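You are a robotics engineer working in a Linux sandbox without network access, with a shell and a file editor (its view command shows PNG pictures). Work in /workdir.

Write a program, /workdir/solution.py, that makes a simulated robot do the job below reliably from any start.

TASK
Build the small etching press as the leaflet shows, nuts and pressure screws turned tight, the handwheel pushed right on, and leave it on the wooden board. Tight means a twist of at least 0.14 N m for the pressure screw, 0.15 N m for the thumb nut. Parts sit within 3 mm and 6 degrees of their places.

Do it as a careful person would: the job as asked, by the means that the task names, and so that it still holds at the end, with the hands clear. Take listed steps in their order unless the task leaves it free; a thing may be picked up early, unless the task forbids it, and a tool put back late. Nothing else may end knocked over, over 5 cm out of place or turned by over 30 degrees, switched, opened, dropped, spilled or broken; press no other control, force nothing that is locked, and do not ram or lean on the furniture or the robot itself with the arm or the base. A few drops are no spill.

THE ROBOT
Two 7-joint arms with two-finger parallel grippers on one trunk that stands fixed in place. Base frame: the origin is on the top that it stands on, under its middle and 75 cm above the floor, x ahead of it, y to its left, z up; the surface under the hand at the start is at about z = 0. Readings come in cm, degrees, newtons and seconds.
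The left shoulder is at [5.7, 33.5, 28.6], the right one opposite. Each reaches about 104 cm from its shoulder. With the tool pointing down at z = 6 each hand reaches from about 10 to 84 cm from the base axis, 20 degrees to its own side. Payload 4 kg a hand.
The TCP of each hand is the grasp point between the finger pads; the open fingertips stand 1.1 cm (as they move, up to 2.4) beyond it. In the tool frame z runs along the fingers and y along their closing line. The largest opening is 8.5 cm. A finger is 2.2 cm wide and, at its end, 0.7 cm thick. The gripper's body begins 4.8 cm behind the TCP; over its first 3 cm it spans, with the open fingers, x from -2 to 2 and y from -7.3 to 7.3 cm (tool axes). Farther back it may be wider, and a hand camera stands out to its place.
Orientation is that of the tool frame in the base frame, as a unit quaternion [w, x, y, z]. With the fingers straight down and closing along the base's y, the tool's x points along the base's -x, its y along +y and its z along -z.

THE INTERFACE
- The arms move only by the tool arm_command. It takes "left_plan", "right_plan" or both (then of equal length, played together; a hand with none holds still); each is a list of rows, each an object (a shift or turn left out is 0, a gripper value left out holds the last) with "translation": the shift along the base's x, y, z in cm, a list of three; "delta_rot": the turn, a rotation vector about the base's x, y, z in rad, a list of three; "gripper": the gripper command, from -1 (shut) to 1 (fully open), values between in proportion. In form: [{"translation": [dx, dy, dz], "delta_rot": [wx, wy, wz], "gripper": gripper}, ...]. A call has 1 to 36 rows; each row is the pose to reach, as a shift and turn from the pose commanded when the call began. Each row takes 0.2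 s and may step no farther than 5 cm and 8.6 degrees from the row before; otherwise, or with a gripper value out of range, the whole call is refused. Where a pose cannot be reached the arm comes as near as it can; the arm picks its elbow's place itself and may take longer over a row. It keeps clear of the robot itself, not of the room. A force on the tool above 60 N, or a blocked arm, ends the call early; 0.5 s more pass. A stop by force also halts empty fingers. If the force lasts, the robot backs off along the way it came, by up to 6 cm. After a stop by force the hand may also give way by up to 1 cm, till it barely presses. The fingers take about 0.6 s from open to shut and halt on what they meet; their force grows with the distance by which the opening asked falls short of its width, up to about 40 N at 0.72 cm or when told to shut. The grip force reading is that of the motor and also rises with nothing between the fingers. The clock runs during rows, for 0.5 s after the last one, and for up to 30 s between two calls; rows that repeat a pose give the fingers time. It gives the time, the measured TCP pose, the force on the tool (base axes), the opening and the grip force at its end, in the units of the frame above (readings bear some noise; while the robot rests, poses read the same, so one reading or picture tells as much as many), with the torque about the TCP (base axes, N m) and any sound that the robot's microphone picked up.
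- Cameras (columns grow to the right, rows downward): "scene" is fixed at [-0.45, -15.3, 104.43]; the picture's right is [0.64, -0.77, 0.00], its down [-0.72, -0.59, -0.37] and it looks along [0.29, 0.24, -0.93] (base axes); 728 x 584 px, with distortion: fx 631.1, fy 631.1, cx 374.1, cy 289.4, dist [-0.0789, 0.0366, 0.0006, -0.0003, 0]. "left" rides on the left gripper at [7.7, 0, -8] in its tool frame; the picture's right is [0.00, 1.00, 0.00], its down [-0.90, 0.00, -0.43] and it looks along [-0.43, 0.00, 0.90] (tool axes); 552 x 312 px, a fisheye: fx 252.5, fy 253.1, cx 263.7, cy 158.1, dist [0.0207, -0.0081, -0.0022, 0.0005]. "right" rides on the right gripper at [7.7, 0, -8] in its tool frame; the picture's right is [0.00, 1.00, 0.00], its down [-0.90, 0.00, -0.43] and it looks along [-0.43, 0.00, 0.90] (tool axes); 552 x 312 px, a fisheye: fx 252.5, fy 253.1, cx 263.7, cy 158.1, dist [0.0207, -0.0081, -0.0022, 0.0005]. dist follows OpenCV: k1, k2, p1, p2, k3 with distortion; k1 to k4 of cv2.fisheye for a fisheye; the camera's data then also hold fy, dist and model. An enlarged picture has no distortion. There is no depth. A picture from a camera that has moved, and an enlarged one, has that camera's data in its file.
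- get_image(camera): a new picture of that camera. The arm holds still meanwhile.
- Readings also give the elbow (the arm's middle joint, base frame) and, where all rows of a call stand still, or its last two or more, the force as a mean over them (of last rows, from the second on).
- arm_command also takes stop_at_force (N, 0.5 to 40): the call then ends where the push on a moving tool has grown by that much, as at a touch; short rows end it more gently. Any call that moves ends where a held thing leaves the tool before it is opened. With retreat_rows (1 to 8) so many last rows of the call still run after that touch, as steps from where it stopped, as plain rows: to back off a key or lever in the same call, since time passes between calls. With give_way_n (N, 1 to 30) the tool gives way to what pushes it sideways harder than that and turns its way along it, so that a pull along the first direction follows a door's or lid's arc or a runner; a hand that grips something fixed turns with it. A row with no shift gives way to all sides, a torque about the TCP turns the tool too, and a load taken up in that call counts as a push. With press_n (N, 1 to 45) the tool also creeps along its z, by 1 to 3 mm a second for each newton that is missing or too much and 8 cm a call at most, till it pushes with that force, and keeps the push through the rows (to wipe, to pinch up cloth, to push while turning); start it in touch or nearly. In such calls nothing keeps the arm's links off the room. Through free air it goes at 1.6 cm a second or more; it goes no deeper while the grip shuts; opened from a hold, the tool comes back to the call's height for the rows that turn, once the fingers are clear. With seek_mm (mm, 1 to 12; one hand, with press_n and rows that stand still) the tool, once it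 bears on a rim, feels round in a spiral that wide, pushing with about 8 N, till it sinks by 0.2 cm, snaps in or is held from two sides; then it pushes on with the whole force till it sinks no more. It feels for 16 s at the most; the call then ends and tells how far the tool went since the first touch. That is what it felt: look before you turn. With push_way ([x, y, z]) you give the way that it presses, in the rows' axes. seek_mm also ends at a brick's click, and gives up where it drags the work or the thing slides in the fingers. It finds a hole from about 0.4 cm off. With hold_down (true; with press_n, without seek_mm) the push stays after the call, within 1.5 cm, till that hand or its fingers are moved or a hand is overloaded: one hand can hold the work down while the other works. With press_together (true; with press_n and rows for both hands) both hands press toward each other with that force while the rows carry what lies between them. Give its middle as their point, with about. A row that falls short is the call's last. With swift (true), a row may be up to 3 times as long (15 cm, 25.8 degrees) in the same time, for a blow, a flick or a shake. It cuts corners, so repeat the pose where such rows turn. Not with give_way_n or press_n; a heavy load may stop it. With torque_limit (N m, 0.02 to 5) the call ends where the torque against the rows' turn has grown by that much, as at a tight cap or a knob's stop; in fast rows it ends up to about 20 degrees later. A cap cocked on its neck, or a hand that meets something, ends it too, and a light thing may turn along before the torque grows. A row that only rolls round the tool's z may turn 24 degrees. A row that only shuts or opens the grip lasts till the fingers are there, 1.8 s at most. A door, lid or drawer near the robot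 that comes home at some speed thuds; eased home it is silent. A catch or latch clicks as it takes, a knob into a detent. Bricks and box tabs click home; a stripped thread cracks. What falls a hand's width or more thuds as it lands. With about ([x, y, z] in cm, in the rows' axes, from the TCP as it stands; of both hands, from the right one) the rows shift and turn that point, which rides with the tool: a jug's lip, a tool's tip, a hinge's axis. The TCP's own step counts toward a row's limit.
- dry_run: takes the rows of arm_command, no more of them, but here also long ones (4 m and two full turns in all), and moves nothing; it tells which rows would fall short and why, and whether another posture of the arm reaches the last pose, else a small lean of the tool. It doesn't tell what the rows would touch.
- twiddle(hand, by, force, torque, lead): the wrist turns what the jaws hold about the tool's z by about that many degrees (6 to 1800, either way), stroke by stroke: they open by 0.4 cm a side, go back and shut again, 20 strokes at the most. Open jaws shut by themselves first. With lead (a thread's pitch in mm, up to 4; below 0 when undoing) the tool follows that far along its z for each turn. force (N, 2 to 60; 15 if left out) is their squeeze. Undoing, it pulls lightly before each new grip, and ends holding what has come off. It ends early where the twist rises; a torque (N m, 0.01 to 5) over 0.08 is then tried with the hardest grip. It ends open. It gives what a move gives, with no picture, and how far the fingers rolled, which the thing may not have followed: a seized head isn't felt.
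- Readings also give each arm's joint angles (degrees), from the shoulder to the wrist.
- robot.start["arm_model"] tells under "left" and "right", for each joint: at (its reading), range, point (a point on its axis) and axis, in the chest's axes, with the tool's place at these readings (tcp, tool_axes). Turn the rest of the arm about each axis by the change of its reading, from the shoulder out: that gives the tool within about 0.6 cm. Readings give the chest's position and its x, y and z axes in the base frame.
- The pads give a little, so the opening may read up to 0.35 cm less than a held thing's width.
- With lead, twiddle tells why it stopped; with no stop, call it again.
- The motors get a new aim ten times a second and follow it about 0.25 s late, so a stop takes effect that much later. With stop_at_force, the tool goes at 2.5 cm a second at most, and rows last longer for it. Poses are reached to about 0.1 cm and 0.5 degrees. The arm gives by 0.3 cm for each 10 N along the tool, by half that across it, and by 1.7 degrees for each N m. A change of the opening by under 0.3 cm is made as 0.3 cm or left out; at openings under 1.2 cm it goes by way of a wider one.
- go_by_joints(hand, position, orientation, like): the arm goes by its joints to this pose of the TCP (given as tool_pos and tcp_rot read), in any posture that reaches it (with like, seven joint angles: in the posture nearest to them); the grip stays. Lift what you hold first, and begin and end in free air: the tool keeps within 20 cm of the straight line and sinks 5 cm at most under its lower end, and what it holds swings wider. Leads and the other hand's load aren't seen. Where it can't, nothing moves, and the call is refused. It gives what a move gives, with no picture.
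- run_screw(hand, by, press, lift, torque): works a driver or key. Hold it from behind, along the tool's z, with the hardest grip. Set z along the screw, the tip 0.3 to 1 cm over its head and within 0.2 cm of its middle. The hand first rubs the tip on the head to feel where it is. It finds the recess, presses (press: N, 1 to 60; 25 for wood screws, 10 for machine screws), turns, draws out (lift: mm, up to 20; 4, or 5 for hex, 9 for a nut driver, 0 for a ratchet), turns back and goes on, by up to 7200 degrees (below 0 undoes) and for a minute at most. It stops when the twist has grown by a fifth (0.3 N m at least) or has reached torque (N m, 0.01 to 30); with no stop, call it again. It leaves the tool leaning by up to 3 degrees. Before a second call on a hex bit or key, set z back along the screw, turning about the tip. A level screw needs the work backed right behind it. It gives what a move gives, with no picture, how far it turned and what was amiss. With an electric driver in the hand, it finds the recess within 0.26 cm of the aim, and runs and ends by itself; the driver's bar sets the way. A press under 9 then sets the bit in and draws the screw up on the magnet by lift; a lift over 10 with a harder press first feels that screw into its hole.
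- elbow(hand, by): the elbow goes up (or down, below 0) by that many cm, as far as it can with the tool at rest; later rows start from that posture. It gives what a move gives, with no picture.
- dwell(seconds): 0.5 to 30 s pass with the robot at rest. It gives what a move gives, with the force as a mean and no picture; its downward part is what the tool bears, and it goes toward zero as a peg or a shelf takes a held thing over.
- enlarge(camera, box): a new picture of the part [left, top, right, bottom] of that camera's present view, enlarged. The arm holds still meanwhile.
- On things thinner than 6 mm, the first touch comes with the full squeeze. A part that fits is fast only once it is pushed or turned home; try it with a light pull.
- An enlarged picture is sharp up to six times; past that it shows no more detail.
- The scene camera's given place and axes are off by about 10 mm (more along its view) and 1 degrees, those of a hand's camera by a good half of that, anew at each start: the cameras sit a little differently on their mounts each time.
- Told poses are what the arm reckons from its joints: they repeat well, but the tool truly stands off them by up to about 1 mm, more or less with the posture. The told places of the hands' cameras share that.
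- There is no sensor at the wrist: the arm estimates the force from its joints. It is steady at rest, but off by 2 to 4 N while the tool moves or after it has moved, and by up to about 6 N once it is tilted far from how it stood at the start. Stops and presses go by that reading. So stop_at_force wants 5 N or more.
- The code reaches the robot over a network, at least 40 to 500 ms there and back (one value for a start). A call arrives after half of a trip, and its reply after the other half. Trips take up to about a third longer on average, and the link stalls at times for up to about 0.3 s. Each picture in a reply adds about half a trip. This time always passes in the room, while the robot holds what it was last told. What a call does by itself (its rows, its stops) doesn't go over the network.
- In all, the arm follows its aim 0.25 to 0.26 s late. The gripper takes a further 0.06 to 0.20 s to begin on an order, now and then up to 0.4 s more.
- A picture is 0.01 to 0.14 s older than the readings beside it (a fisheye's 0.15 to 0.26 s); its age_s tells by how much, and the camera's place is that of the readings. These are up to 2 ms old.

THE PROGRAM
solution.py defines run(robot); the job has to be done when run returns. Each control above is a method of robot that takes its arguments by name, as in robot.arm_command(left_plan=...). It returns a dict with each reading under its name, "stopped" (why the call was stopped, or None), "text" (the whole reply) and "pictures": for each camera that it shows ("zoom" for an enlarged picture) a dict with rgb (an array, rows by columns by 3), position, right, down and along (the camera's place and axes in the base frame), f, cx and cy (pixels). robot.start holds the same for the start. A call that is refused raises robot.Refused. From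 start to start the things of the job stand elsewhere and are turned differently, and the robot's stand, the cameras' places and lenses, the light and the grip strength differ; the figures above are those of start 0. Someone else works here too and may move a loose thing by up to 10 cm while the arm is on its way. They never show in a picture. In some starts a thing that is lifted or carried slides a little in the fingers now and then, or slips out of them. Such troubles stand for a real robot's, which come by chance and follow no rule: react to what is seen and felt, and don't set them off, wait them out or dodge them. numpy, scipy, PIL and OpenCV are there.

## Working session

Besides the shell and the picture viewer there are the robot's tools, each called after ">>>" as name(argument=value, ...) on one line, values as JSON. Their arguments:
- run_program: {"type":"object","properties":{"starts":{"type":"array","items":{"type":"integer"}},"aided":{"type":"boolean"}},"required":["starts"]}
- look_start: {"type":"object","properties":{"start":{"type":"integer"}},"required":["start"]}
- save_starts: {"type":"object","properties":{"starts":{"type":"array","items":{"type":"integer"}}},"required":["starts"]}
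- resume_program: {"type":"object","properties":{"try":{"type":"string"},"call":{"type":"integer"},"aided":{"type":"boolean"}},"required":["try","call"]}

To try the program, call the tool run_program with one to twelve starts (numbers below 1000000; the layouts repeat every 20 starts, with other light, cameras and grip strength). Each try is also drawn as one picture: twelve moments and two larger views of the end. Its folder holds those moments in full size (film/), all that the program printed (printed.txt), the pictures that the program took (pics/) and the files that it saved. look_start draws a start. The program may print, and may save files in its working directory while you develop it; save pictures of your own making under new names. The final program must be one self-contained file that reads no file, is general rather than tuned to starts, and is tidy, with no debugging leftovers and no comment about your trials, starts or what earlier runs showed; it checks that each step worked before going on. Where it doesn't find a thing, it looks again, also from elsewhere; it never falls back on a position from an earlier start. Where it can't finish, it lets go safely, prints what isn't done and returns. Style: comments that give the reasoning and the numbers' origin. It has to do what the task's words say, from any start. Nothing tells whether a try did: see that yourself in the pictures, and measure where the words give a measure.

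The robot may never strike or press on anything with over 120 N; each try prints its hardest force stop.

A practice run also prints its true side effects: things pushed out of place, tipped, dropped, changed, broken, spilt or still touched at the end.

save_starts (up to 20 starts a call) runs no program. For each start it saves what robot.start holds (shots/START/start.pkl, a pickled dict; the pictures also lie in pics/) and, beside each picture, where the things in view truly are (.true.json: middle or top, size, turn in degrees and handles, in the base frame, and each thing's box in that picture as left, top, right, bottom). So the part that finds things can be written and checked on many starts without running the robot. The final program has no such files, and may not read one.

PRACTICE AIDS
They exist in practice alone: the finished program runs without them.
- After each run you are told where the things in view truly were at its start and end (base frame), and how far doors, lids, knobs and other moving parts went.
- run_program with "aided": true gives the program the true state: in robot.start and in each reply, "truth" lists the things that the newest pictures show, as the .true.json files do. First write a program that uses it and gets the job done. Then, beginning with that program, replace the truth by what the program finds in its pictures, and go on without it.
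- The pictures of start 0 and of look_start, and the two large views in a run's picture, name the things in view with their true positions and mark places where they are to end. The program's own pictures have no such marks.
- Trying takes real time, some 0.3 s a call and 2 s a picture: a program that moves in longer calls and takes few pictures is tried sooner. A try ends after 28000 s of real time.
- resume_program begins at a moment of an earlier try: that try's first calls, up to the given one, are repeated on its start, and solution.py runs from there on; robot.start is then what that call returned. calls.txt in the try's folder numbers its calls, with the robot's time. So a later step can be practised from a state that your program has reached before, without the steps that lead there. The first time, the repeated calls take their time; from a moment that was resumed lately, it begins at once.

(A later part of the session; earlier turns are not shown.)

View /tmp/sc1.png

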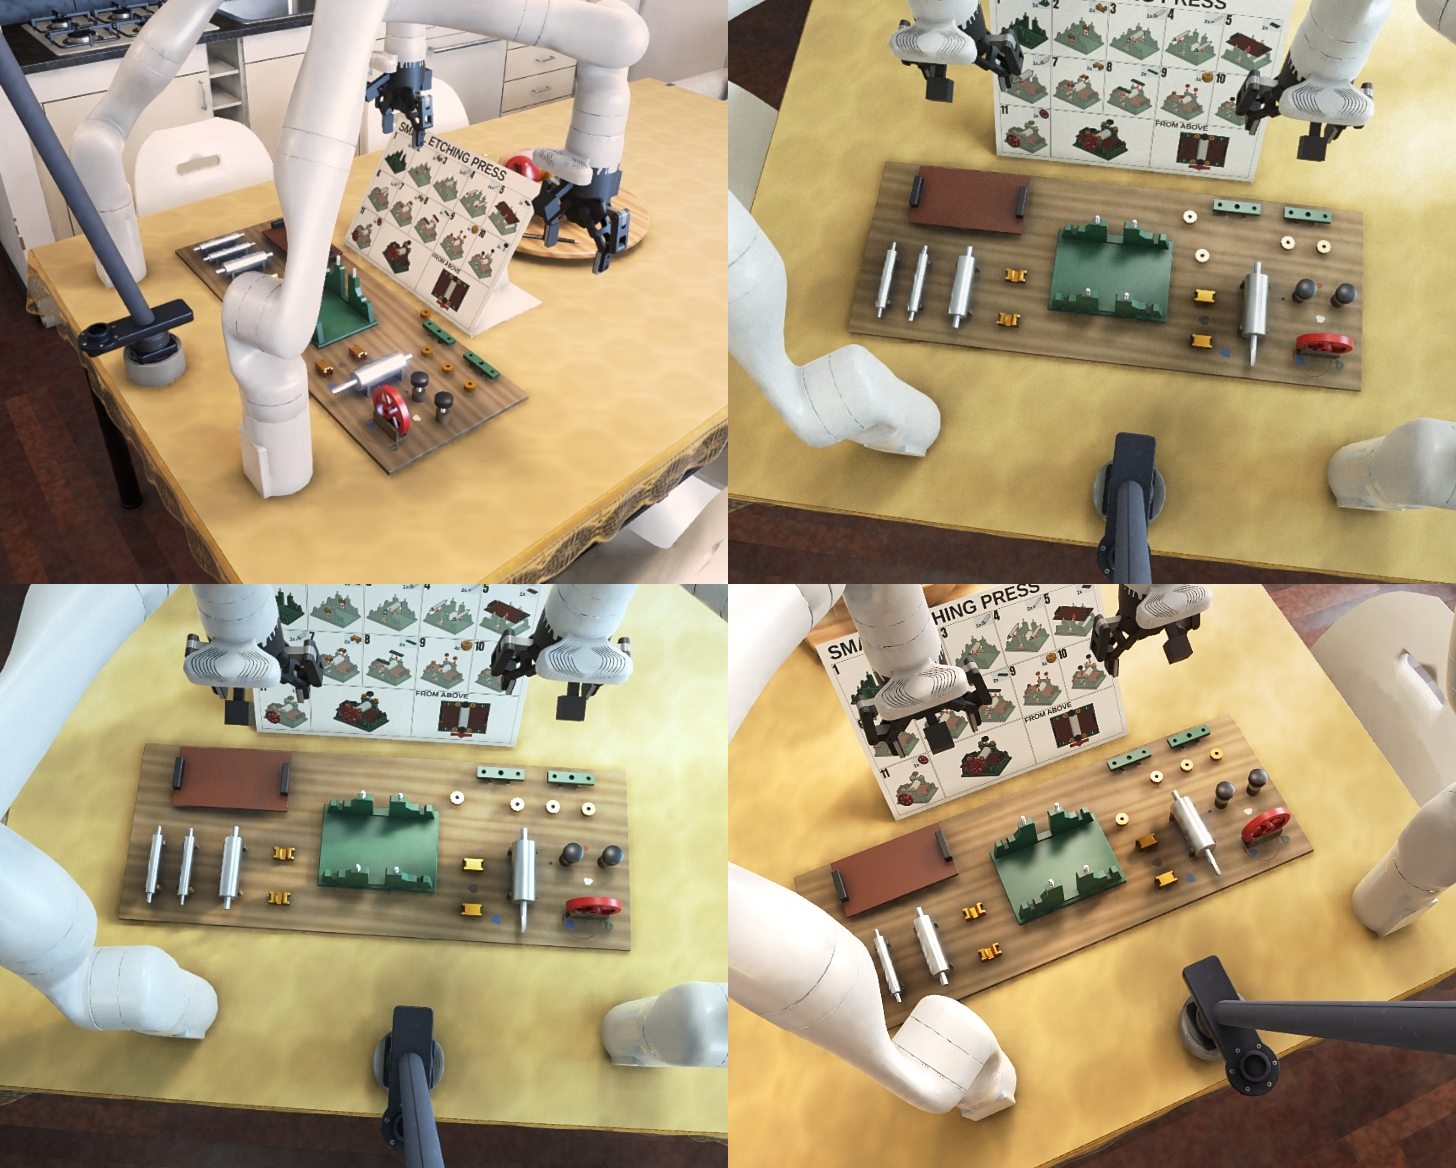

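```bash
cd /workdir; mkdir -p dev; cat > dev/util.py <<'EOF'
import numpy as np, math, pickle
from scipy.spatial.transform import Rotation as Rot
from PIL import Image
def qR(q): return Rot.from_quat([q[1],q[2],q[3],q[0]]).as_matrix()
DOWN=np.array([[-1,0,0],[0,1,0],[0,0,-1.]])
def Rz(d): return Rot.from_euler('z',d,degrees=True).as_matrix()
def Ry(d): return Rot.from_euler('y',d,degrees=True).as_matrix()
def Rx(d): return Rot.from_euler('x',d,degrees=True).as_matrix()
class A:
    def __init__(s,robot):
        s.r=robot; s.last=robot.start; s.n=0
        s.p={h:np.array(robot.start[h+'_tool_pos'],float) for h in('left','right')}
        s.R={h:qR(robot.start[h+'_tcp_rot']) for h in('left','right')}
    def move(s,h,p,R=None,g=None,step=4.,**kw):
        p=np.array(p,float); R=s.R[h] if R is None else R
        d=p-s.p[h]; w=Rot.from_matrix(R@s.R[h].T).as_rotvec()
        n=max(1,math.ceil(np.linalg.norm(d)/step),math.ceil(np.degrees(np.linalg.norm(w))/8))
        rows=[dict(translation=list(d*k/n),delta_rot=list(w*k/n)) for k in range(1,n+1)]
        rows.append(dict(rows[-1]))
        if g is not None:
            for r in rows: r['gripper']=g
        s.last=s.r.arm_command(**{h+'_plan':rows},**kw)
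        s.p[h]=p; s.R[h]=R
        return s.last
    def save(s,rep,name):
        for c,p in rep['pictures'].items():
            Image.fromarray(p['rgb']).save(f'{name}_{c}.png')
        pickle.dump(rep,open(name+'.pkl','wb'))
EOF
cat dev/util.py > solution.py; cat >> solution.py <<'EOF'
def run(robot):
    a=A(robot)
    r=a.move('right',[35,-35,32]); print(r['text']); print(r.keys(), r['pictures'].keys())
    k=0
    for box in ([350,10,640,295],[370,40,490,150],[450,80,570,190],[510,120,630,230],[355,95,475,215],[430,140,560,270],[300,225,445,360]):
        r=robot.enlarge(camera='scene',box=box); a.save(r,f'z{k}'); k+=1
    print(r['text'], {k:(v if k!='rgb' else v.shape) for k,v in r['pictures']['zoom'].items()})
    # hand looks
    a.move('left',[35,45,30])
    for i,(p,R) in enumerate([([34,11,22],DOWN),([34,11,18],Rz(90)@DOWN),([30,-10,14],DOWN),([28,-21,16],DOWN),([42,-12,12],DOWN)]):
        a.move('right',p,R)
        r=robot.get_image(camera='right'); a.save(r,f'h{i}')
        r=robot.enlarge(camera='right',box=[130,20,400,220]); a.save(r,f'hz{i}')
        print(r['text'], {k:(v if k!='rgb' else v.shape) for k,v in r['pictures']['zoom'].items()})
EOF
```

```text
(no output)
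```

>>> run_program(starts=[0], aided=true)

```text
start 0: the program ran to its end; ended at 23 s after 24 calls; force stops 0; side effects: none; picture: runs/002_start0/film.png
truly, at the start (base frame, cm): small press frame middle [31.8, 11.1, 5.8], turned -90.0 degrees; wooden board top [32.8, 11.1, 0.0], turned -90.0 degrees; bearing block middle [22.8, 25.6, 1.7], turned -90.0 degrees; bearing block middle [22.8, -3.4, 1.7], turned 90.0 degrees; guide roller middle [26.8, 40.1, 2.4], turned -90.0 degrees; bearing block middle [29.8, 25.6, 1.7], turned -90.0 degrees; bearing block middle [29.8, -3.4, 1.7], turned 90.0 degrees; guide roller middle [26.8, 45.1, 2.4], turned -90.0 degrees; lower roller middle [26.8, 33.1, 3.0], turned -90.0 degrees; upper roller middle [27.6, -10.9, 3.4], turned -90.0 degrees; press bed middle [41.3, 34.6, 3.2], turned -90.0 degrees; handwheel middle [23.8, -20.9, 4.9], turned -90.0 degrees; press bridge middle [45.0, -7.3, 2.0], turned -90.0 degrees; press bridge middle [45.0, -18.5, 2.0], turned -90.0 degrees; pressure screw middle [31.8, -17.9, 3.3], turned -90.0 degrees; thumb nut middle [37.9, -2.5, 1.6], turned 1.0 degrees
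truly, at the end (base frame, cm): small press frame middle [31.8, 11.1, 5.8], turned -90.0 degrees; wooden board top [32.8, 11.1, 0.0], turned -90.0 degrees; bearing block middle [22.8, 25.6, 1.7], turned -90.0 degrees; bearing block middle [22.8, -3.4, 1.7], turned 90.0 degrees; guide roller middle [26.8, 40.1, 2.4], turned -90.0 degrees; bearing block middle [29.8, 25.6, 1.7], turned -90.0 degrees; bearing block middle [29.8, -3.4, 1.7], turned 90.0 degrees; guide roller middle [26.8, 45.1, 2.4], turned -90.0 degrees; lower roller middle [26.8, 33.1, 3.0], turned -90.0 degrees; upper roller middle [27.6, -10.9, 3.4], turned -90.0 degrees; press bed middle [41.3, 34.6, 3.2], turned -90.0 degrees; handwheel middle [23.8, -20.9, 4.9], turned -90.0 degrees; press bridge middle [45.0, -7.3, 2.0], turned -90.0 degrees; press bridge middle [45.0, -18.5, 2.0], turned -90.0 degrees; pressure screw middle [31.8, -17.9, 3.3], turned -90.0 degrees; thumb nut middle [37.9, -2.5, 1.6], turned 1.0 degrees
-94.8, 104.6, 8.2, 76.1, 175.3]
right_elbow: [4.61, -38.21, 70.29]
right joints allow a turn about the tool's z of: [360.0, -70.0]
chest position: [-0.01, -0.01, 28.58]
chest axes: [[1.0, 0.0, 0.0], [0.0, 1.0, 0.0], [0.0, 0.0, 1.0]]
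dict_keys(['stopped', 'text', 'time_s', 'left_tool_pos', 'left_tcp_rot', 'left_force', 'left_moment', 'left_opening', 'left_grasp_force', 'left_joint angles', 'left_elbow', 'right_tool_pos', 'right_tcp_rot', 'right_force', 'right_moment', 'right_opening', 'right_grasp_force', 'right_joint angles', 'right_elbow', "right joints allow a turn about the tool's z of", 'chest position', 'chest axes', 'truth', 'pictures']) dict_keys([])
4.30 times; it has an f, cx and cy of its own {'position': array([ -0.45, -15.3 , 104.43]), 'right': array([ 0.6378, -0.7702,  0.    ]), 'down': array([-0.7152, -0.5923, -0.371 ]), 'along': array([ 0.2857,  0.2366, -0.9286]), 'f': 2711.3, 'cx': 370.8, 'cy': 277.4, 'age_s': 0.084, 'rgb': (581, 728, 3)}
1.65 times; it has an f, cx and cy of its own {'position': array([26.27, 11.01, 29.94]), 'right': array([-2.e-03,  1.e+00,  5.e-04]), 'down': array([0.9015, 0.0016, 0.4328]), 'along': array([ 0.4328,  0.0014, -0.9015]), 'f': 417.2, 'cx': 272.5, 'cy': 359.4, 'age_s': 0.192, 'rgb': (552, 552, 3)}
1.65 times; it has an f, cx and cy of its own {'position': array([34.  ,  3.32, 25.91]), 'right': array([-1.e+00, -1.e-03, -1.e-04]), 'down': array([-0.001 ,  0.9013,  0.4331]), 'along': array([-4.000e-04,  4.331e-01, -9.013e-01]), 'f': 417.2, 'cx': 272.5, 'cy': 359.4, 'age_s': 0.177, 'rgb': (552, 552, 3)}
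1.65 times; it has an f, cx and cy of its own {'position': array([ 22.28, -10.01,  21.94]), 'right': array([1.0e-04, 1.0e+00, 1.9e-03]), 'down': array([ 9.012e-01, -9.000e-04,  4.334e-01]), 'along': array([ 0.4334,  0.0017, -0.9012]), 'f': 417.2, 'cx': 272.5, 'cy': 359.4, 'age_s': 0.186, 'rgb': (552, 552, 3)}
1.65 times; it has an f, cx and cy of its own {'position': array([ 20.31, -21.  ,  23.93]), 'right': array([-4.0e-04,  1.0e+00,  1.5e-03]), 'down': array([ 9.012e-01, -3.000e-04,  4.334e-01]), 'along': array([ 0.4334,  0.0015, -0.9012]), 'f': 417.2, 'cx': 272.5, 'cy': 359.4, 'age_s': 0.183, 'rgb': (552, 552, 3)}
1.65 times; it has an f, cx and cy of its own {'position': array([ 34.32, -12.01,  19.89]), 'right': array([-6.0e-04,  1.0e+00,  1.4e-03]), 'down': array([0.9012, 0.    , 0.4334]), 'along': array([ 0.4334,  0.0015, -0.9012]), 'f': 417.2, 'cx': 272.5, 'cy': 359.4, 'age_s': 0.173, 'rgb': (552, 552, 3)}
```

```bash
cd /workdir; ls -R runs/002_start0 | head -80; cat runs/002_start0/calls.txt | cut -c1-200; head -30 runs/002_start0/printed.txt
```

```text
runs/002_start0:
calls.txt
film
film.png
h0.pkl
h0_right.png
h1.pkl
h1_right.png
h2.pkl
h2_right.png
h3.pkl
h3_right.png
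h4.pkl
h4_right.png
hz0.pkl
hz0_zoom.png
hz1.pkl
hz1_zoom.png
hz2.pkl
hz2_zoom.png
hz3.pkl
hz3_zoom.png
hz4.pkl
hz4_zoom.png
pics
printed.txt
solution.py
z0.pkl
z0_zoom.png
z1.pkl
z1_zoom.png
z2.pkl
z2_zoom.png
z3.pkl
z3_zoom.png
z4.pkl
z4_zoom.png
z5.pkl
z5_zoom.png
z6.pkl
z6_zoom.png

runs/002_start0/film:
00_0s.png
01_0s.png
02_5s.png
03_5s.png
04_5s.png
05_12s.png
06_12s.png
07_19s.png
08_19s.png
09_19s.png
10_23s.png
11_23s.png

runs/002_start0/pics:
000_left.json
000_left.png
000_right.json
000_right.png
000_scene.json
000_scene.png
002_zoom.json
002_zoom.png
003_zoom.json
003_zoom.png
004_zoom.json
004_zoom.png
005_zoom.json
005_zoom.png
006_zoom.json
006_zoom.png
008_zoom.json
008_zoom.png
009_zoom.json
009_zoom.png
013_right.json
013_right.png
014_zoom.json
1 4.0 s arm_command
2 4.0 s enlarge
3 4.4 s enlarge
4 4.7 s enlarge
5 5.0 s enlarge
6 5.3 s enlarge
7 5.7 s enlarge
8 6.0 s enlarge
9 8.3 s arm_command
10 11.6 s arm_command
11 11.6 s get_image
12 11.8 s enlarge
13 15.2 s arm_command
14 15.2 s get_image
15 15.4 s enlarge
16 18.8 s arm_command
17 18.9 s get_image
18 19.0 s enlarge
19 20.6 s arm_command
20 20.7 s get_image
21 20.9 s enlarge
22 22.9 s arm_command
23 22.9 s get_image
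24 23.1 s enlarge
time_s: 4.0
left_tool_pos: [45.67, 29.47, 29.59]
left_tcp_rot: [0.0, 0.0, 1.0, 0.0]
left_force: [0.1, 0.1, 0.0]
left_moment: [-0.01, 0.04, 0.01]
left_opening: 8.51
left_grasp_force: 0.1
left_joint angles: [-32.6, 20.5, -51.9, 92.0, 16.5, 75.6, 158.3]
left_elbow: [17.58, 41.33, 68.2]
right_tool_pos: [35.06, -35.01, 31.96]
right_tcp_rot: [0.001, 0.0, 1.0, 0.0]
right_force: [1.7, -0.5, -0.4]
right_moment: [-0.01, 0.37, -0.1]
right_opening: 8.51
right_grasp_force: 0.0
right_joint angles: [-92.1, 8.0, -94.8, 104.6, 8.2, 76.1, 175.3]
right_elbow: [4.61, -38.21, 70.29]
right joints allow a turn about the tool's z of: [360.0, -70.0]
chest position: [-0.01, -0.01, 28.58]
chest axes: [[1.0, 0.0, 0.0], [0.0, 1.0, 0.0], [0.0, 0.0, 1.0]]
dict_keys(['stopped', 'text', 'time_s', 'left_tool_pos', 'left_tcp_rot', 'left_force', 'left_moment', 'left_opening', 'left_grasp_force', 'left_joint angles', 'left_elbow', 'right_tool_pos', 'right_tcp_rot', 'right_force', 'right_moment', 'right_opening', 'right_grasp_force', 'right_joint angles', 'right_elbow', "right joints allow a turn about the tool's z of", 'chest position', 'chest axes', 'truth', 'pictures']) dict_keys([])
4.30 times; it has an f, cx and cy of its own {'position': array([ -0.45, -15.3 , 104.43]), 'right': array([ 0.6378, -0.7702,  0.    ]), 'down': array([-0.7152, -0.5923, -0.371 ]), 'along': array([ 0.2857,  0.2366, -0.9286]), 'f': 2711.3, 'cx': 370.8, 'cy': 277.4, 'age_s': 0.084, 'rgb': (581, 728, 3)}
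1.65 times; it has an f, cx and cy of its own {'position': array([26.27, 11.01, 29.94]), 'right': array([-2.e-03,  1.e+00,  5.e-04]), 'down': array([0.9015, 0.0016, 0.4328]), 'along': array([ 0.4328,  0.0014, -0.9015]), 'f': 417.2, 'cx': 272.5, 'cy': 359.4, 'age_s': 0.192, 'rgb': (552, 552, 3)}
1.65 times; it has an f, cx and cy of its own {'position': array([34.  ,  3.32, 25.91]), 'right': array([-1.e+00, -1.e-03, -1.e-04]), 'down': array([-0.001 ,  0.9013,  0.4331]), 'along': array([-4.000e-04,  4.331e-01, -9.013e-01]), 'f': 417.2, 'cx': 272.5, 'cy': 359.4, 'age_s': 0.177, 'rgb': (552, 552, 3)}
1.65 times; it has an f, cx and cy of its own {'position': array([ 22.28, -10.01,  21.94]), 'right': array([1.0e-04, 1.0e+00, 1.9e-03]), 'down': array([ 9.012e-01, -9.000e-04,  4.334e-01]), 'along': array([ 0.4334,  0.0017, -0.9012]), 'f': 417.2, 'cx': 272.5, 'cy': 359.4, 'age_s': 0.186, 'rgb': (552, 552, 3)}
1.65 times; it has an f, cx and cy of its own {'position': array([ 20.31, -21.  ,  23.93]), 'right': array([-4.0e-04,  1.0e+00,  1.5e-03]), 'down': array([ 9.012e-01, -3.000e-04,  4.334e-01]), 'along': array([ 0.4334,  0.0015, -0.9012]), 'f': 417.2, 'cx': 272.5, 'cy': 359.4, 'age_s': 0.183, 'rgb': (552, 552, 3)}
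1.65 times; it has an f, cx and cy of its own {'position': array([ 34.32, -12.01,  19.89]), 'right': array([-6.0e-04,  1.0e+00,  1.4e-03]), 'down': array([0.9012, 0.    , 0.4334]), 'along': array([ 0.4334,  0.0015, -0.9012]), 'f': 417.2, 'cx': 272.5, 'cy': 359.4, 'age_s': 0.173, 'rgb': (552, 552, 3)}
```

View /workdir/runs/002_start0/z0_zoom.png

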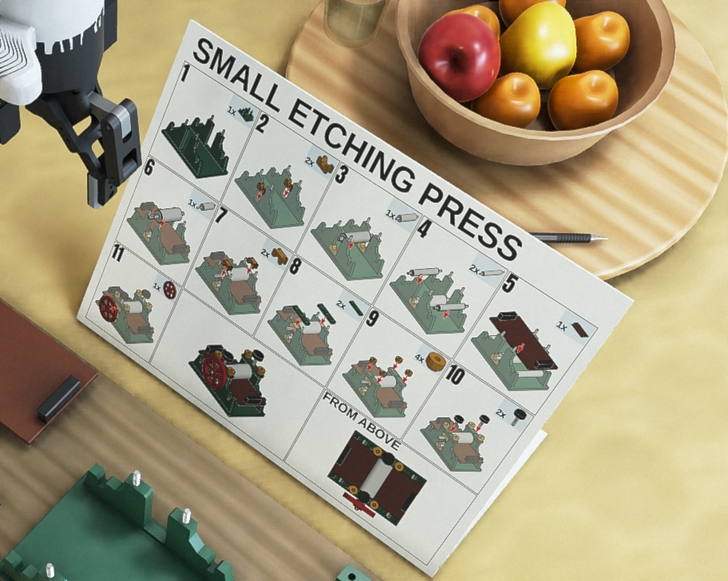

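```bash
cd /workdir/runs/002_start0; python3 -c "
from PIL import Image
def mont(fs,out,cols=2):
    ims=[Image.open(f) for f in fs]
    w=max(i.width for i in ims);h=max(i.height for i in ims)
    W=Image.new('RGB',(w*cols,h*((len(ims)+cols-1)//cols)))
    for k,i in enumerate(ims): W.paste(i,((k%cols)*w,(k//cols)*h))
    W.save(out)
mont([f'z{i}_zoom.png' for i in (1,2,4,5)],'/tmp/a.png')
mont([f'h{i}_right.png' for i in range(5)],'/tmp/b.png')
"
```

```text
(no output)
```

View /tmp/a.png

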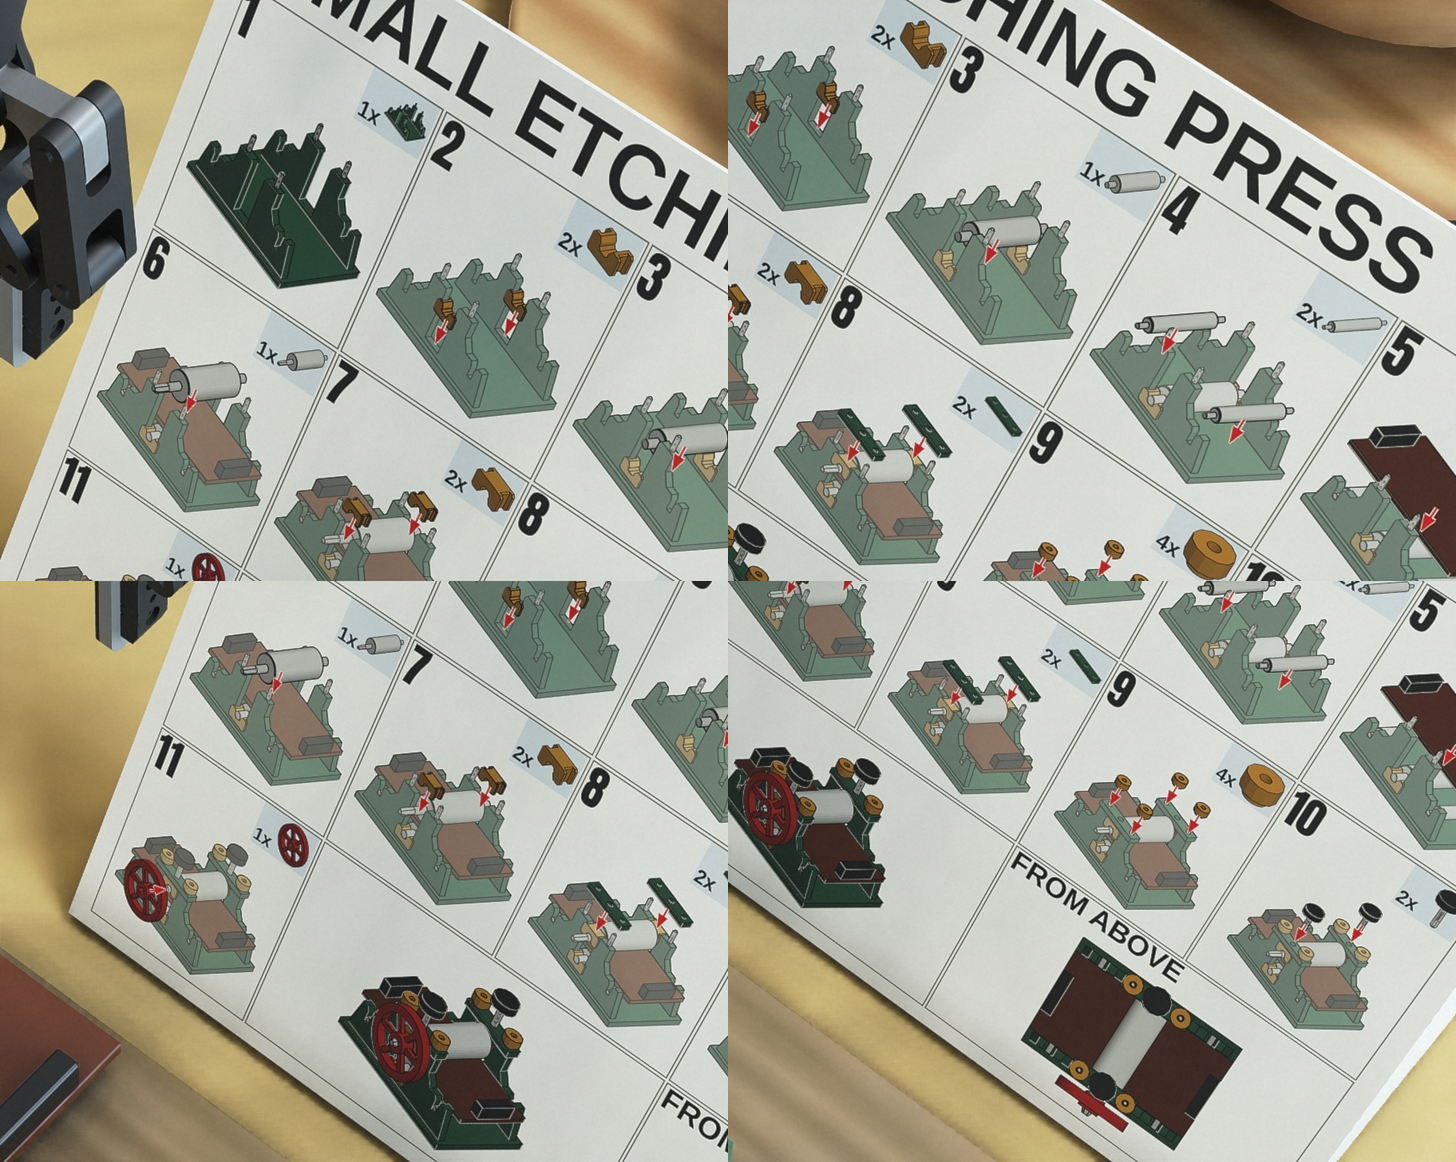

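View /tmp/b.png

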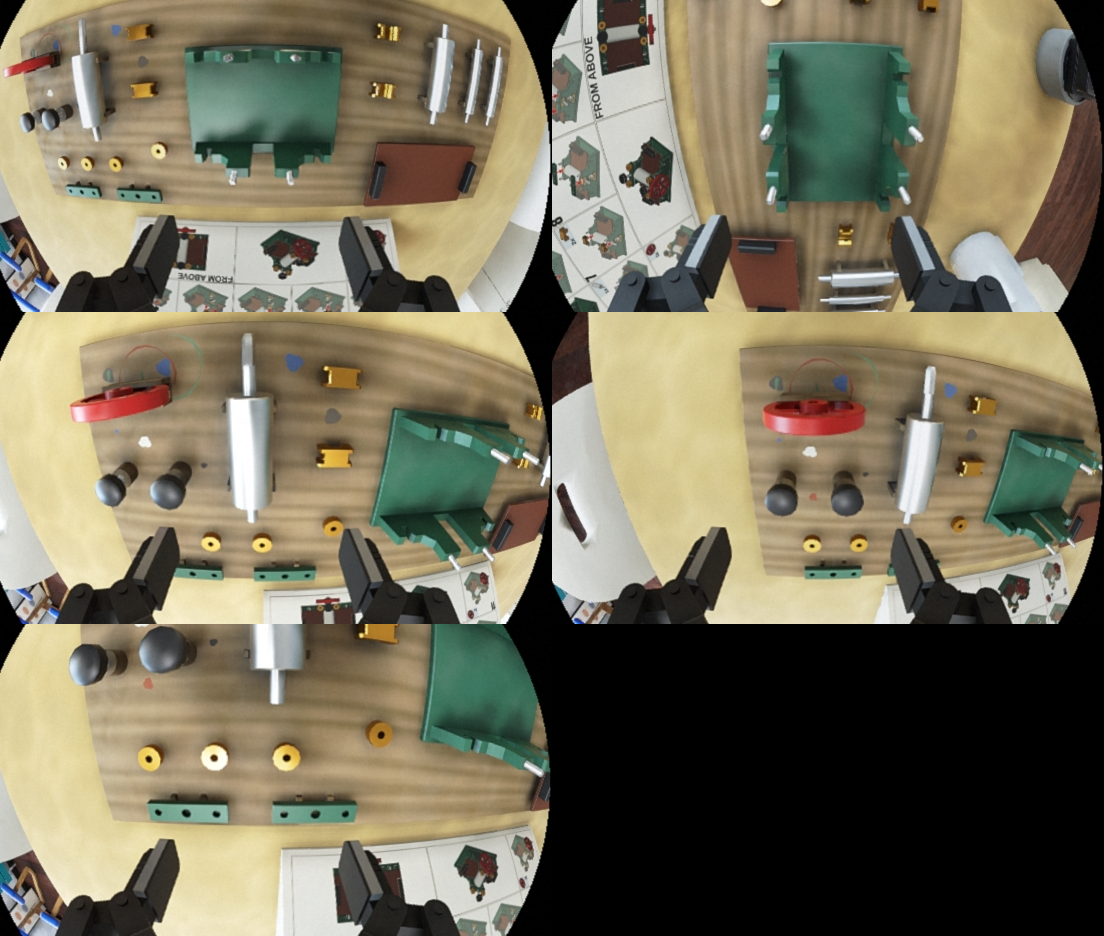

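```bash
cd /workdir; cat >> dev/util.py <<'EOF'
def fish_project(pic,P):
    d=np.asarray(P,float)-pic['position']
    x,y,z=d@pic['right'],d@pic['down'],d@pic['along']
    r=np.hypot(x,y); th=np.arctan2(r,z); k=pic['dist']
    td=th*(1+k[0]*th**2+k[1]*th**4+k[2]*th**6+k[3]*th**8)
    return np.array([pic['cx']+pic['f']*td*x/max(r,1e-9),pic['cy']+pic['fy']*td*y/max(r,1e-9)])
def zoom_at(a,h,P,half,name):
    # half: half width in cm
    pic=dict(a.r.start['pictures'][h])
    p0=np.array(a.r.start[h+'_tool_pos']);R0=qR(a.r.start[h+'_tcp_rot'])
    p=np.array(a.last[h+'_tool_pos']);R=qR(a.last[h+'_tcp_rot'])
    T=R@R0.T
    pic['position']=p+T@(pic['position']-p0)
    for k in('right','down','along'): pic[k]=T@pic[k]
    u=fish_project(pic,P); w=pic['f']*half/np.linalg.norm(np.array(P)-pic['position'])
    box=[max(0,u[0]-w),max(0,u[1]-w),min(552,u[0]+w),min(312,u[1]+w)]
    r=a.r.enlarge(camera=h,box=[int(round(b)) for b in box])
    r=dict(r); r['pose']=(p,R); r['box']=box
    a.save(r,name); return r
def view(a,h,P,dist,az,tilt,up=0):
    # camera looks at P from dist; tool leans by tilt (deg) so the camera looks flatter; up: target is that many deg above picture centre
    R=Rz(az)@Ry(-tilt)@DOWN
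    ang=np.radians(25.5-up)
    ray=R@np.array([-np.sin(ang),0,np.cos(ang)])
    cam=np.array(P)-dist*ray
    p=cam-R@np.array([7.7,0,-8])
    return p,R
EOF
cat dev/util.py > solution.py; cat >> solution.py <<'EOF'
def run(robot):
    a=A(robot)
    a.move('left',[30,50,30])
    F=np.array([31.8,11.1,5.])
    def go(h,P,dist,az,tilt,up=0):
        p,R=view(a,h,P,dist,az,tilt,up)
        r=a.move(h,p,R)
        print(h,np.round(p,1),az,tilt,r[h+'_tool_pos'],r[h+'_joint angles'],[v for k,v in r.items() if 'allow' in k],r['stopped'])
    h='right'
    a.move(h,[33,5,28])
    for n,(az,tilt) in enumerate([(0,0),(0,25),(45,15),(90,0),(90,25),(135,10),(170,10)]):
        go(h,F,27,az,tilt,10)
        zoom_at(a,h,F,11,f'F{n}')
        zoom_at(a,h,F+[5,0,3],5,f'Fa{n}')
        zoom_at(a,h,F+[-5,0,3],5,f'Fb{n}')
    a.move(h,[30,-10,25],Rz(90)@DOWN)
    parts=dict(ub=([26.3,-3.4,1.7],5.5),ur=([27.6,-10.9,3.4],9),ue=([21.5,-10.9,3.4],3.5),hw=([23.8,-20.9,4.9],5.5),sc=([31.8,-20.4,3.3],5),nut=([40,-8.9,1.6],2.5),br=([45,-7.3,2],4.5))
    for n,(az,tilt) in enumerate([(90,20),(45,25),(0,25)]):
        for k,(P,half) in parts.items():
            if k=='ue':
                zoom_at(a,h,P,half,f'{k}{n}'); continue
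            go(h,P,24,az,tilt,10)
            zoom_at(a,h,P,half,f'{k}{n}')
    a.move(h,[30,-30,30],DOWN)
    h='left'
    parts=dict(lb=([22.8,25.6,1.7],2.5),lr=([26.8,33.1,3],8),gr=([26.8,42.6,2.4],8),bed=([41.3,34.6,3.2],11))
    for n,(az,tilt) in enumerate([(0,0),(0,30),(-45,25),(-90,25)]):
        for k,(P,half) in parts.items():
            go(h,P,24,az,tilt,10)
            zoom_at(a,h,P,half,f'{k}{n}')
EOF
cat > dev/mont.py <<'EOF'
import sys
from PIL import Image, ImageDraw
def mont(fs,out,cols=2,scale=1):
    ims=[Image.open(f).convert('RGB') for f in fs]
    if scale!=1: ims=[i.resize((int(i.width*scale),int(i.height*scale)),Image.LANCZOS) for i in ims]
    w=max(i.width for i in ims);h=max(i.height for i in ims)
    W=Image.new('RGB',(w*cols,h*((len(ims)+cols-1)//cols)))
    for k,i in enumerate(ims):
        ImageDraw.Draw(i).text((3,3),fs[k].split('/')[-1],fill=(255,0,255))
        W.paste(i,((k%cols)*w,(k//cols)*h))
    W.save(out)
if __name__=='__main__':
    mont(sys.argv[4:],sys.argv[1],int(sys.argv[2]),float(sys.argv[3]))
EOF
```

```text
(no output)
```

>>> run_program(starts=[0])

```text
start 0: the program ran to its end; ended at 88 s after 103 calls; force stops 0; side effects: none; picture: runs/003_start0/film.png
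truly, at the start (base frame, cm): small press frame middle [31.8, 11.1, 5.8], turned -90.0 degrees; wooden board top [32.8, 11.1, 0.0], turned -90.0 degrees; bearing block middle [22.8, 25.6, 1.7], turned -90.0 degrees; bearing block middle [22.8, -3.4, 1.7], turned 90.0 degrees; guide roller middle [26.8, 40.1, 2.4], turned -90.0 degrees; bearing block middle [29.8, 25.6, 1.7], turned -90.0 degrees; bearing block middle [29.8, -3.4, 1.7], turned 90.0 degrees; guide roller middle [26.8, 45.1, 2.4], turned -90.0 degrees; lower roller middle [26.8, 33.1, 3.0], turned -90.0 degrees; upper roller middle [27.6, -10.9, 3.4], turned -90.0 degrees; press bed middle [41.3, 34.6, 3.2], turned -90.0 degrees; handwheel middle [23.8, -20.9, 4.9], turned -90.0 degrees; press bridge middle [45.0, -7.3, 2.0], turned -90.0 degrees; press bridge middle [45.0, -18.5, 2.0], turned -90.0 degrees; pressure screw middle [31.8, -17.9, 3.3], turned -90.0 degrees; thumb nut middle [37.9, -2.5, 1.6], turned 1.0 degrees
truly, at the end (base frame, cm): small press frame middle [31.8, 11.1, 5.8], turned -90.0 degrees; wooden board top [32.8, 11.1, 0.0], turned -90.0 degrees; bearing block middle [22.8, 25.6, 1.7], turned -90.0 degrees; bearing block middle [22.8, -3.4, 1.7], turned 90.0 degrees; guide roller middle [26.8, 40.1, 2.4], turned -90.0 degrees; bearing block middle [29.8, 25.6, 1.7], turned -90.0 degrees; bearing block middle [29.8, -3.4, 1.7], turned 90.0 degrees; guide roller middle [26.8, 45.1, 2.4], turned -90.0 degrees; lower roller middle [26.8, 33.1, 3.0], turned -90.0 degrees; upper roller middle [27.6, -10.9, 3.4], turned -90.0 degrees; press bed middle [41.3, 34.6, 3.2], turned -90.0 degrees; handwheel middle [23.8, -20.9, 4.9], turned -90.0 degrees; press bridge middle [45.0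, -7.3, 2.0], turned -90.0 degrees; press bridge middle [45.0, -18.5, 2.0], turned -90.0 degrees; pressure screw middle [31.8, -17.9, 3.3], turned -90.0 degrees; thumb nut middle [37.9, -2.5, 1.6], turned 1.0 degrees
None
right [ 22.4 -10.9  17.7] 0 25 [23.73, 0.09, 15.5] [74.6, 28.1, -7.4, 107.3, 29.4, 61.1, 21.7] [[240.0, -190.0]] None
right [ 18.6 -20.9  19.2] 0 25 [19.96, -9.94, 16.99] [77.1, 15.8, -7.7, 124.6, 28.1, 57.3, 17.3] [[270.0, -210.0]] None
right [ 26.6 -20.4  17.6] 0 25 [27.99, -9.41, 15.33] [67.1, 20.1, -3.4, 122.0, 33.0, 51.3, 26.7] [[260.0, -200.0]] None
right [34.8 -8.9 15.9] 0 25 [36.21, 2.13, 13.68] [64.1, 35.4, -1.9, 97.1, 30.8, 57.9, 36.4] [[260.0, -160.0]] None
right [39.8 -7.3 16.3] 0 25 [41.19, 3.65, 14.04] [59.8, 38.9, -2.0, 89.1, 30.6, 60.2, 42.4] [[290.0, -150.0]] None
left [24.1 25.6 16.8] 0 0 [24.03, 25.59, 16.81] [-69.6, 10.4, -97.7, 137.9, 14.8, 44.5, 141.1] [[130.0, -330.0]] None
left [28.1 33.1 18.1] 0 0 [28.11, 33.13, 18.12] [-79.7, 19.4, -94.0, 132.8, 25.0, 51.4, 149.2] [[100.0, -350.0]] None
left [28.1 42.6 17.5] 0 0 [28.06, 42.66, 17.48] [-92.7, 30.9, -93.5, 130.9, 37.3, 57.3, 156.3] [[70.0, -360.0]] None
left [42.6 34.6 18.3] 0 0 [42.59, 34.56, 18.28] [-50.6, 35.8, -72.2, 110.4, 38.6, 63.2, 142.4] [[70.0, -360.0]] None
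left [16.4 25.6 15.4] 0 30 [29.04, 29.94, 16.86] [-80.2, 24.3, -111.6, 144.9, 49.5, 41.2, 112.1] [[100.0, -330.0]] None
left [20.4 33.1 16.7] 0 30 [33.04, 37.5, 18.17] [-87.4, 37.0, -106.9, 137.7, 54.6, 51.7, 126.7] [[90.0, -360.0]] None
left [20.4 42.6 16.1] 0 30 [33.0, 46.94, 17.52] [-98.5, 49.6, -104.9, 133.0, 60.1, 60.1, 142.4] [[60.0, -360.0]] None
left [34.9 34.6 16.9] 0 30 [47.53, 38.86, 18.33] [-63.1, 45.0, -86.3, 116.0, 61.0, 58.8, 131.1] [[50.0, -360.0]] None
left [19.1 29.3 16. ] -45 25 [31.77, 33.67, 17.37] [-73.9, 52.0, -109.4, 134.4, 53.6, 65.8, 161.8] [[50.0, -360.0]] None
left [23.1 36.8 17.3] -45 25 [35.76, 41.12, 18.7] [-75.9, 67.5, -114.7, 123.9, 59.4, 85.6, 170.2] [[20.0, -360.0]] None
left [23.1 46.3 16.7] -45 25 [35.76, 50.62, 18.02] [-74.0, 89.9, -132.2, 116.7, 68.8, 116.2, 175.3] [[0.0, -360.0]] None
left [37.6 38.3 17.5] -45 25 [50.28, 42.6, 18.86] [-55.2, 82.5, -118.9, 100.0, 77.2, 106.2, 175.4] [[0.0, -360.0]] None
left [22.8 30.8 16. ] -90 25 [46.9, 40.81, 18.51] [-50.7, 89.8, -129.6, 105.9, 78.1, 117.4, 175.4] [[0.0, -360.0]] None
left [26.8 38.3 17.3] -90 25 [46.9, 40.97, 18.54] [-50.8, 89.8, -129.6, 105.7, 78.1, 117.5, 175.6] [[0.0, -360.0]] None
left [26.8 47.8 16.7] -90 25 [46.84, 41.09, 18.59] [-51.0, 89.7, -129.6, 105.9, 78.2, 117.5, 175.5] [[0.0, -360.0]] None
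left [41.3 39.8 17.5] -90 25 [48.61, 39.83, 18.6] [-48.1, 89.5, -129.0, 103.7, 80.2, 117.4, 175.2] [[0.0, -360.0]] None
```

```bash
cd /workdir/runs/003_start0; cat printed.txt | head -30; python3 ../../dev/mont.py /tmp/a.png 3 1 F{0,1,2,3,4,5}_zoom.png
```

```text
right [32.3 11.1 23. ] 0 0 [32.25, 11.17, 22.99] [37.9, 36.4, -38.0, 77.6, 22.5, 73.5, 103.3] [[340.0, -100.0]] None
right [24.6 11.1 21.5] 0 25 [24.58, 11.12, 21.56] [62.7, 28.6, -29.4, 96.5, 43.3, 65.2, 69.5] [[300.0, -120.0]] None
right [28.8  8.1 22.5] 45 15 [28.88, 8.17, 22.54] [26.4, 26.4, -53.2, 102.6, 36.4, 52.5, 130.4] [[360.0, -70.0]] None
right [31.8 11.6 23. ] 90 0 [31.8, 11.58, 23.0] [26.5, 49.9, -71.8, 76.7, 46.6, 85.1, 175.3] [[360.0, -10.0]] None
right [31.8  3.9 21.5] 90 25 [31.82, 3.91, 21.53] [-9.3, 52.4, -94.4, 112.7, 59.6, 55.2, 166.0] [[360.0, -20.0]] None
right [33.7  9.2 22.8] 135 10 [32.69, 6.56, 22.14] [18.3, 89.9, -135.3, 98.0, 86.0, 117.4, 175.2] [[360.0, 0.0]] None
right [34.4 10.6 22.8] 170 10 [32.54, 6.55, 22.15] [18.3, 89.8, -135.2, 98.1, 85.8, 117.3, 175.5] [[360.0, 0.0]] None
right [26.3 -7.4 16.4] 90 20 [24.92, -11.75, 16.67] [-10.3, 54.2, -115.0, 144.8, 72.9, 75.7, 69.0] [[330.0, -110.0]] None
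right [ 27.6 -14.9  18.1] 90 20 [25.33, -13.51, 17.19] [-42.9, 21.7, -105.1, 145.1, 58.6, 31.0, 103.4] [[330.0, -110.0]] None
right [ 23.8 -24.9  19.6] 90 20 [25.21, -13.91, 17.35] [-44.0, 23.1, -107.0, 144.9, 57.7, 33.0, 104.2] [[330.0, -100.0]] None
right [ 31.8 -24.4  18. ] 90 20 [33.2, -13.43, 15.77] [-32.5, 29.8, -84.5, 137.6, 66.3, 32.6, 110.6] [[360.0, -80.0]] None
right [ 40.  -12.9  16.3] 90 20 [41.37, -1.86, 14.01] [-4.1, 41.3, -66.6, 117.3, 70.4, 41.0, 108.0] [[360.0, -70.0]] None
right [ 45.  -11.3  16.7] 90 20 [46.36, -0.35, 14.46] [-4.0, 46.3, -67.0, 108.2, 68.2, 45.5, 116.5] [[360.0, -60.0]] None
right [22.6 -7.1 16. ] 45 25 [23.98, 3.89, 13.8] [67.8, 25.3, -19.0, 119.5, 52.2, 43.5, 40.0] [[300.0, -150.0]] None
right [ 23.9 -14.6  17.7] 45 25 [25.3, -3.67, 15.47] [61.4, 15.7, -19.3, 130.5, 52.1, 38.4, 43.5] [[330.0, -140.0]] None
right [ 20.1 -24.6  19.2] 45 25 [21.51, -13.62, 16.94] [59.8, 0.4, -22.5, 144.7, 44.8, 36.5, 46.8] [[220.0, -120.0]] None
right [ 28.1 -24.1  17.6] 45 25 [29.47, -13.11, 15.38] [48.8, 7.2, -12.5, 142.3, 57.4, 26.2, 53.4] [[230.0, -120.0]] None
right [ 36.3 -12.6  15.9] 45 25 [37.77, -1.6, 13.7] [49.2, 24.1, -11.3, 120.6, 54.4, 30.4, 60.5] [[340.0, -130.0]] None
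right [ 41.3 -11.   16.3] 45 25 [42.67, -0.02, 14.09] [43.4, 27.7, -13.1, 113.0, 51.0, 32.0, 69.6] [[350.0, -120.0]] None
right [21.1 -3.4 16. ] 0 25 [22.39, 7.6, 13.83] [78.4, 37.1, -7.2, 93.9, 28.1, 66.3, 21.1] [[200.0, -180.0]] None
right [ 22.4 -10.9  17.7] 0 25 [23.73, 0.09, 15.5] [74.6, 28.1, -7.4, 107.3, 29.4, 61.1, 21.7] [[240.0, -190.0]] None
right [ 18.6 -20.9  19.2] 0 25 [19.96, -9.94, 16.99] [77.1, 15.8, -7.7, 124.6, 28.1, 57.3, 17.3] [[270.0, -210.0]] None
right [ 26.6 -20.4  17.6] 0 25 [27.99, -9.41, 15.33] [67.1, 20.1, -3.4, 122.0, 33.0, 51.3, 26.7] [[260.0, -200.0]] None
right [34.8 -8.9 15.9] 0 25 [36.21, 2.13, 13.68] [64.1, 35.4, -1.9, 97.1, 30.8, 57.9, 36.4] [[260.0, -160.0]] None
right [39.8 -7.3 16.3] 0 25 [41.19, 3.65, 14.04] [59.8, 38.9, -2.0, 89.1, 30.6, 60.2, 42.4] [[290.0, -150.0]] None
left [24.1 25.6 16.8] 0 0 [24.03, 25.59, 16.81] [-69.6, 10.4, -97.7, 137.9, 14.8, 44.5, 141.1] [[130.0, -330.0]] None
left [28.1 33.1 18.1] 0 0 [28.11, 33.13, 18.12] [-79.7, 19.4, -94.0, 132.8, 25.0, 51.4, 149.2] [[100.0, -350.0]] None
left [28.1 42.6 17.5] 0 0 [28.06, 42.66, 17.48] [-92.7, 30.9, -93.5, 130.9, 37.3, 57.3, 156.3] [[70.0, -360.0]] None
left [42.6 34.6 18.3] 0 0 [42.59, 34.56, 18.28] [-50.6, 35.8, -72.2, 110.4, 38.6, 63.2, 142.4] [[70.0, -360.0]] None
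left [16.4 25.6 15.4] 0 30 [29.04, 29.94, 16.86] [-80.2, 24.3, -111.6, 144.9, 49.5, 41.2, 112.1] [[100.0, -330.0]] None
```

View /tmp/a.png

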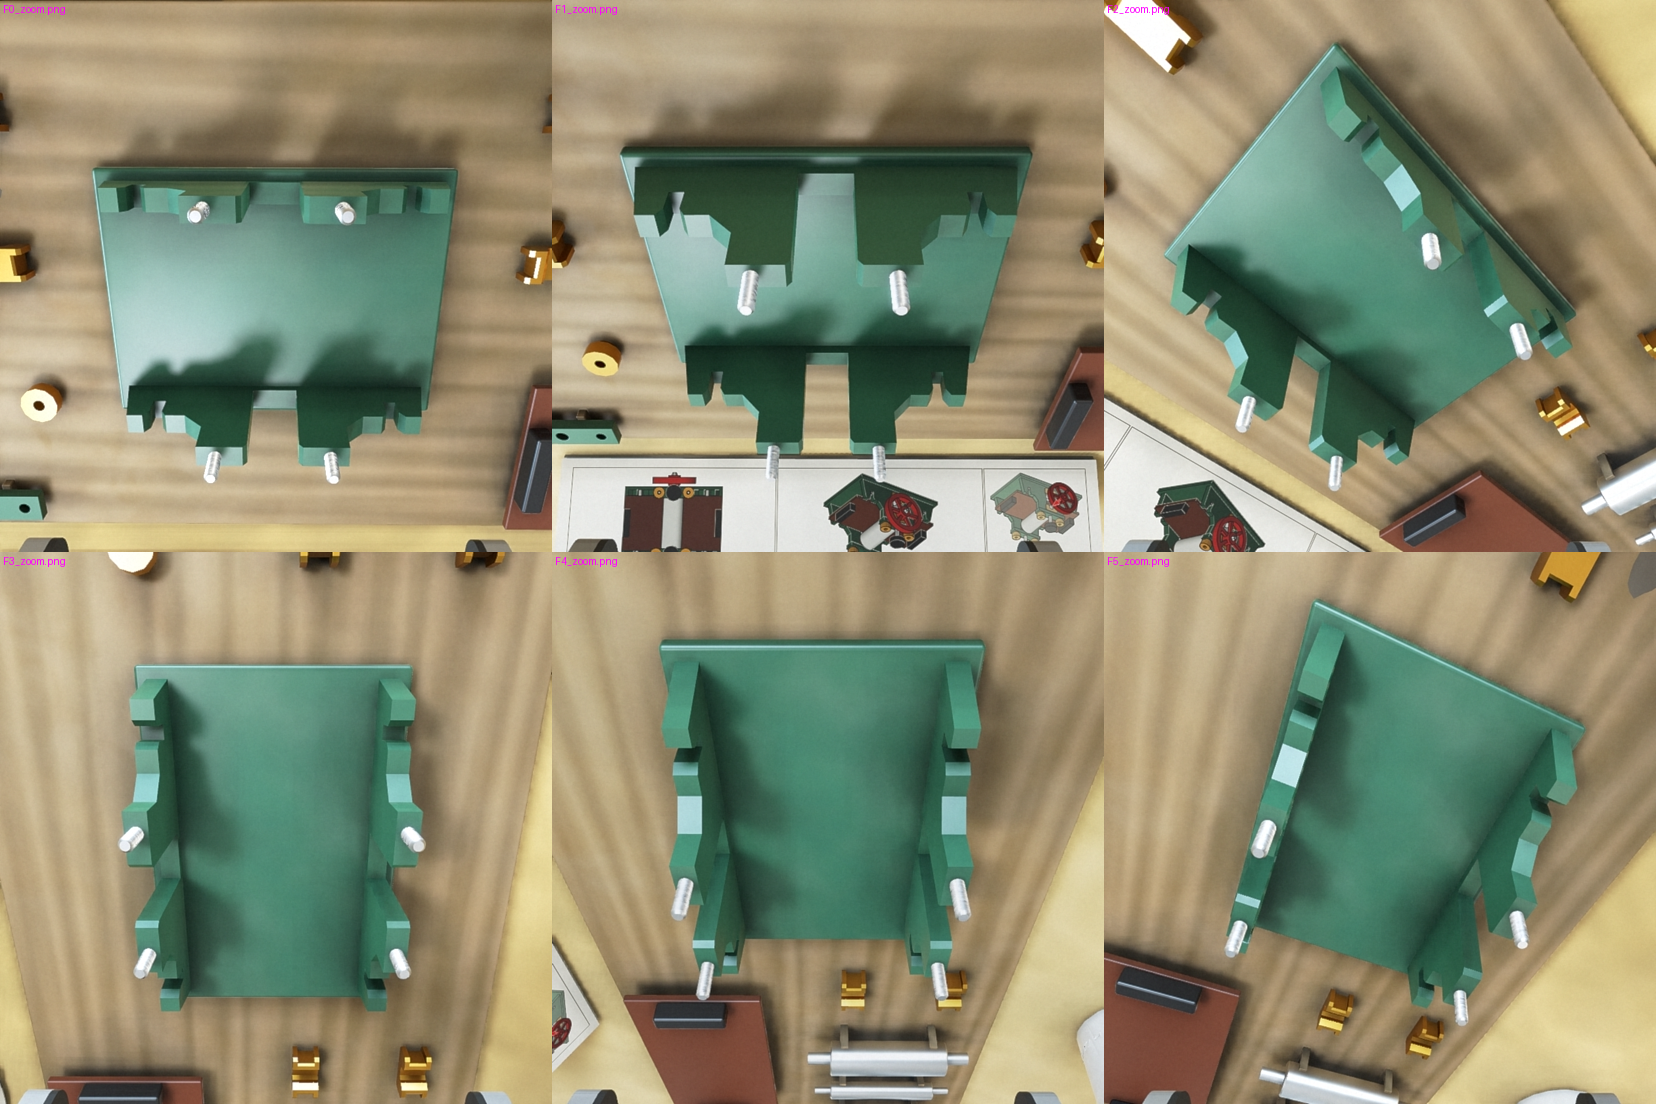

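```bash
cd /workdir/runs/003_start0; python3 ../../dev/mont.py /tmp/a.png 3 1 Fb1_zoom.png Fa1_zoom.png Fb2_zoom.png Fb3_zoom.png Fb0_zoom.png Fa2_zoom.png; python3 ../../dev/mont.py /tmp/b.png 3 1 ub0_zoom.png ub1_zoom.png ur1_zoom.png ue1_zoom.png hw1_zoom.png hw2_zoom.png sc1_zoom.png nut1_zoom.png br1_zoom.png
```

```text
(no output)
```

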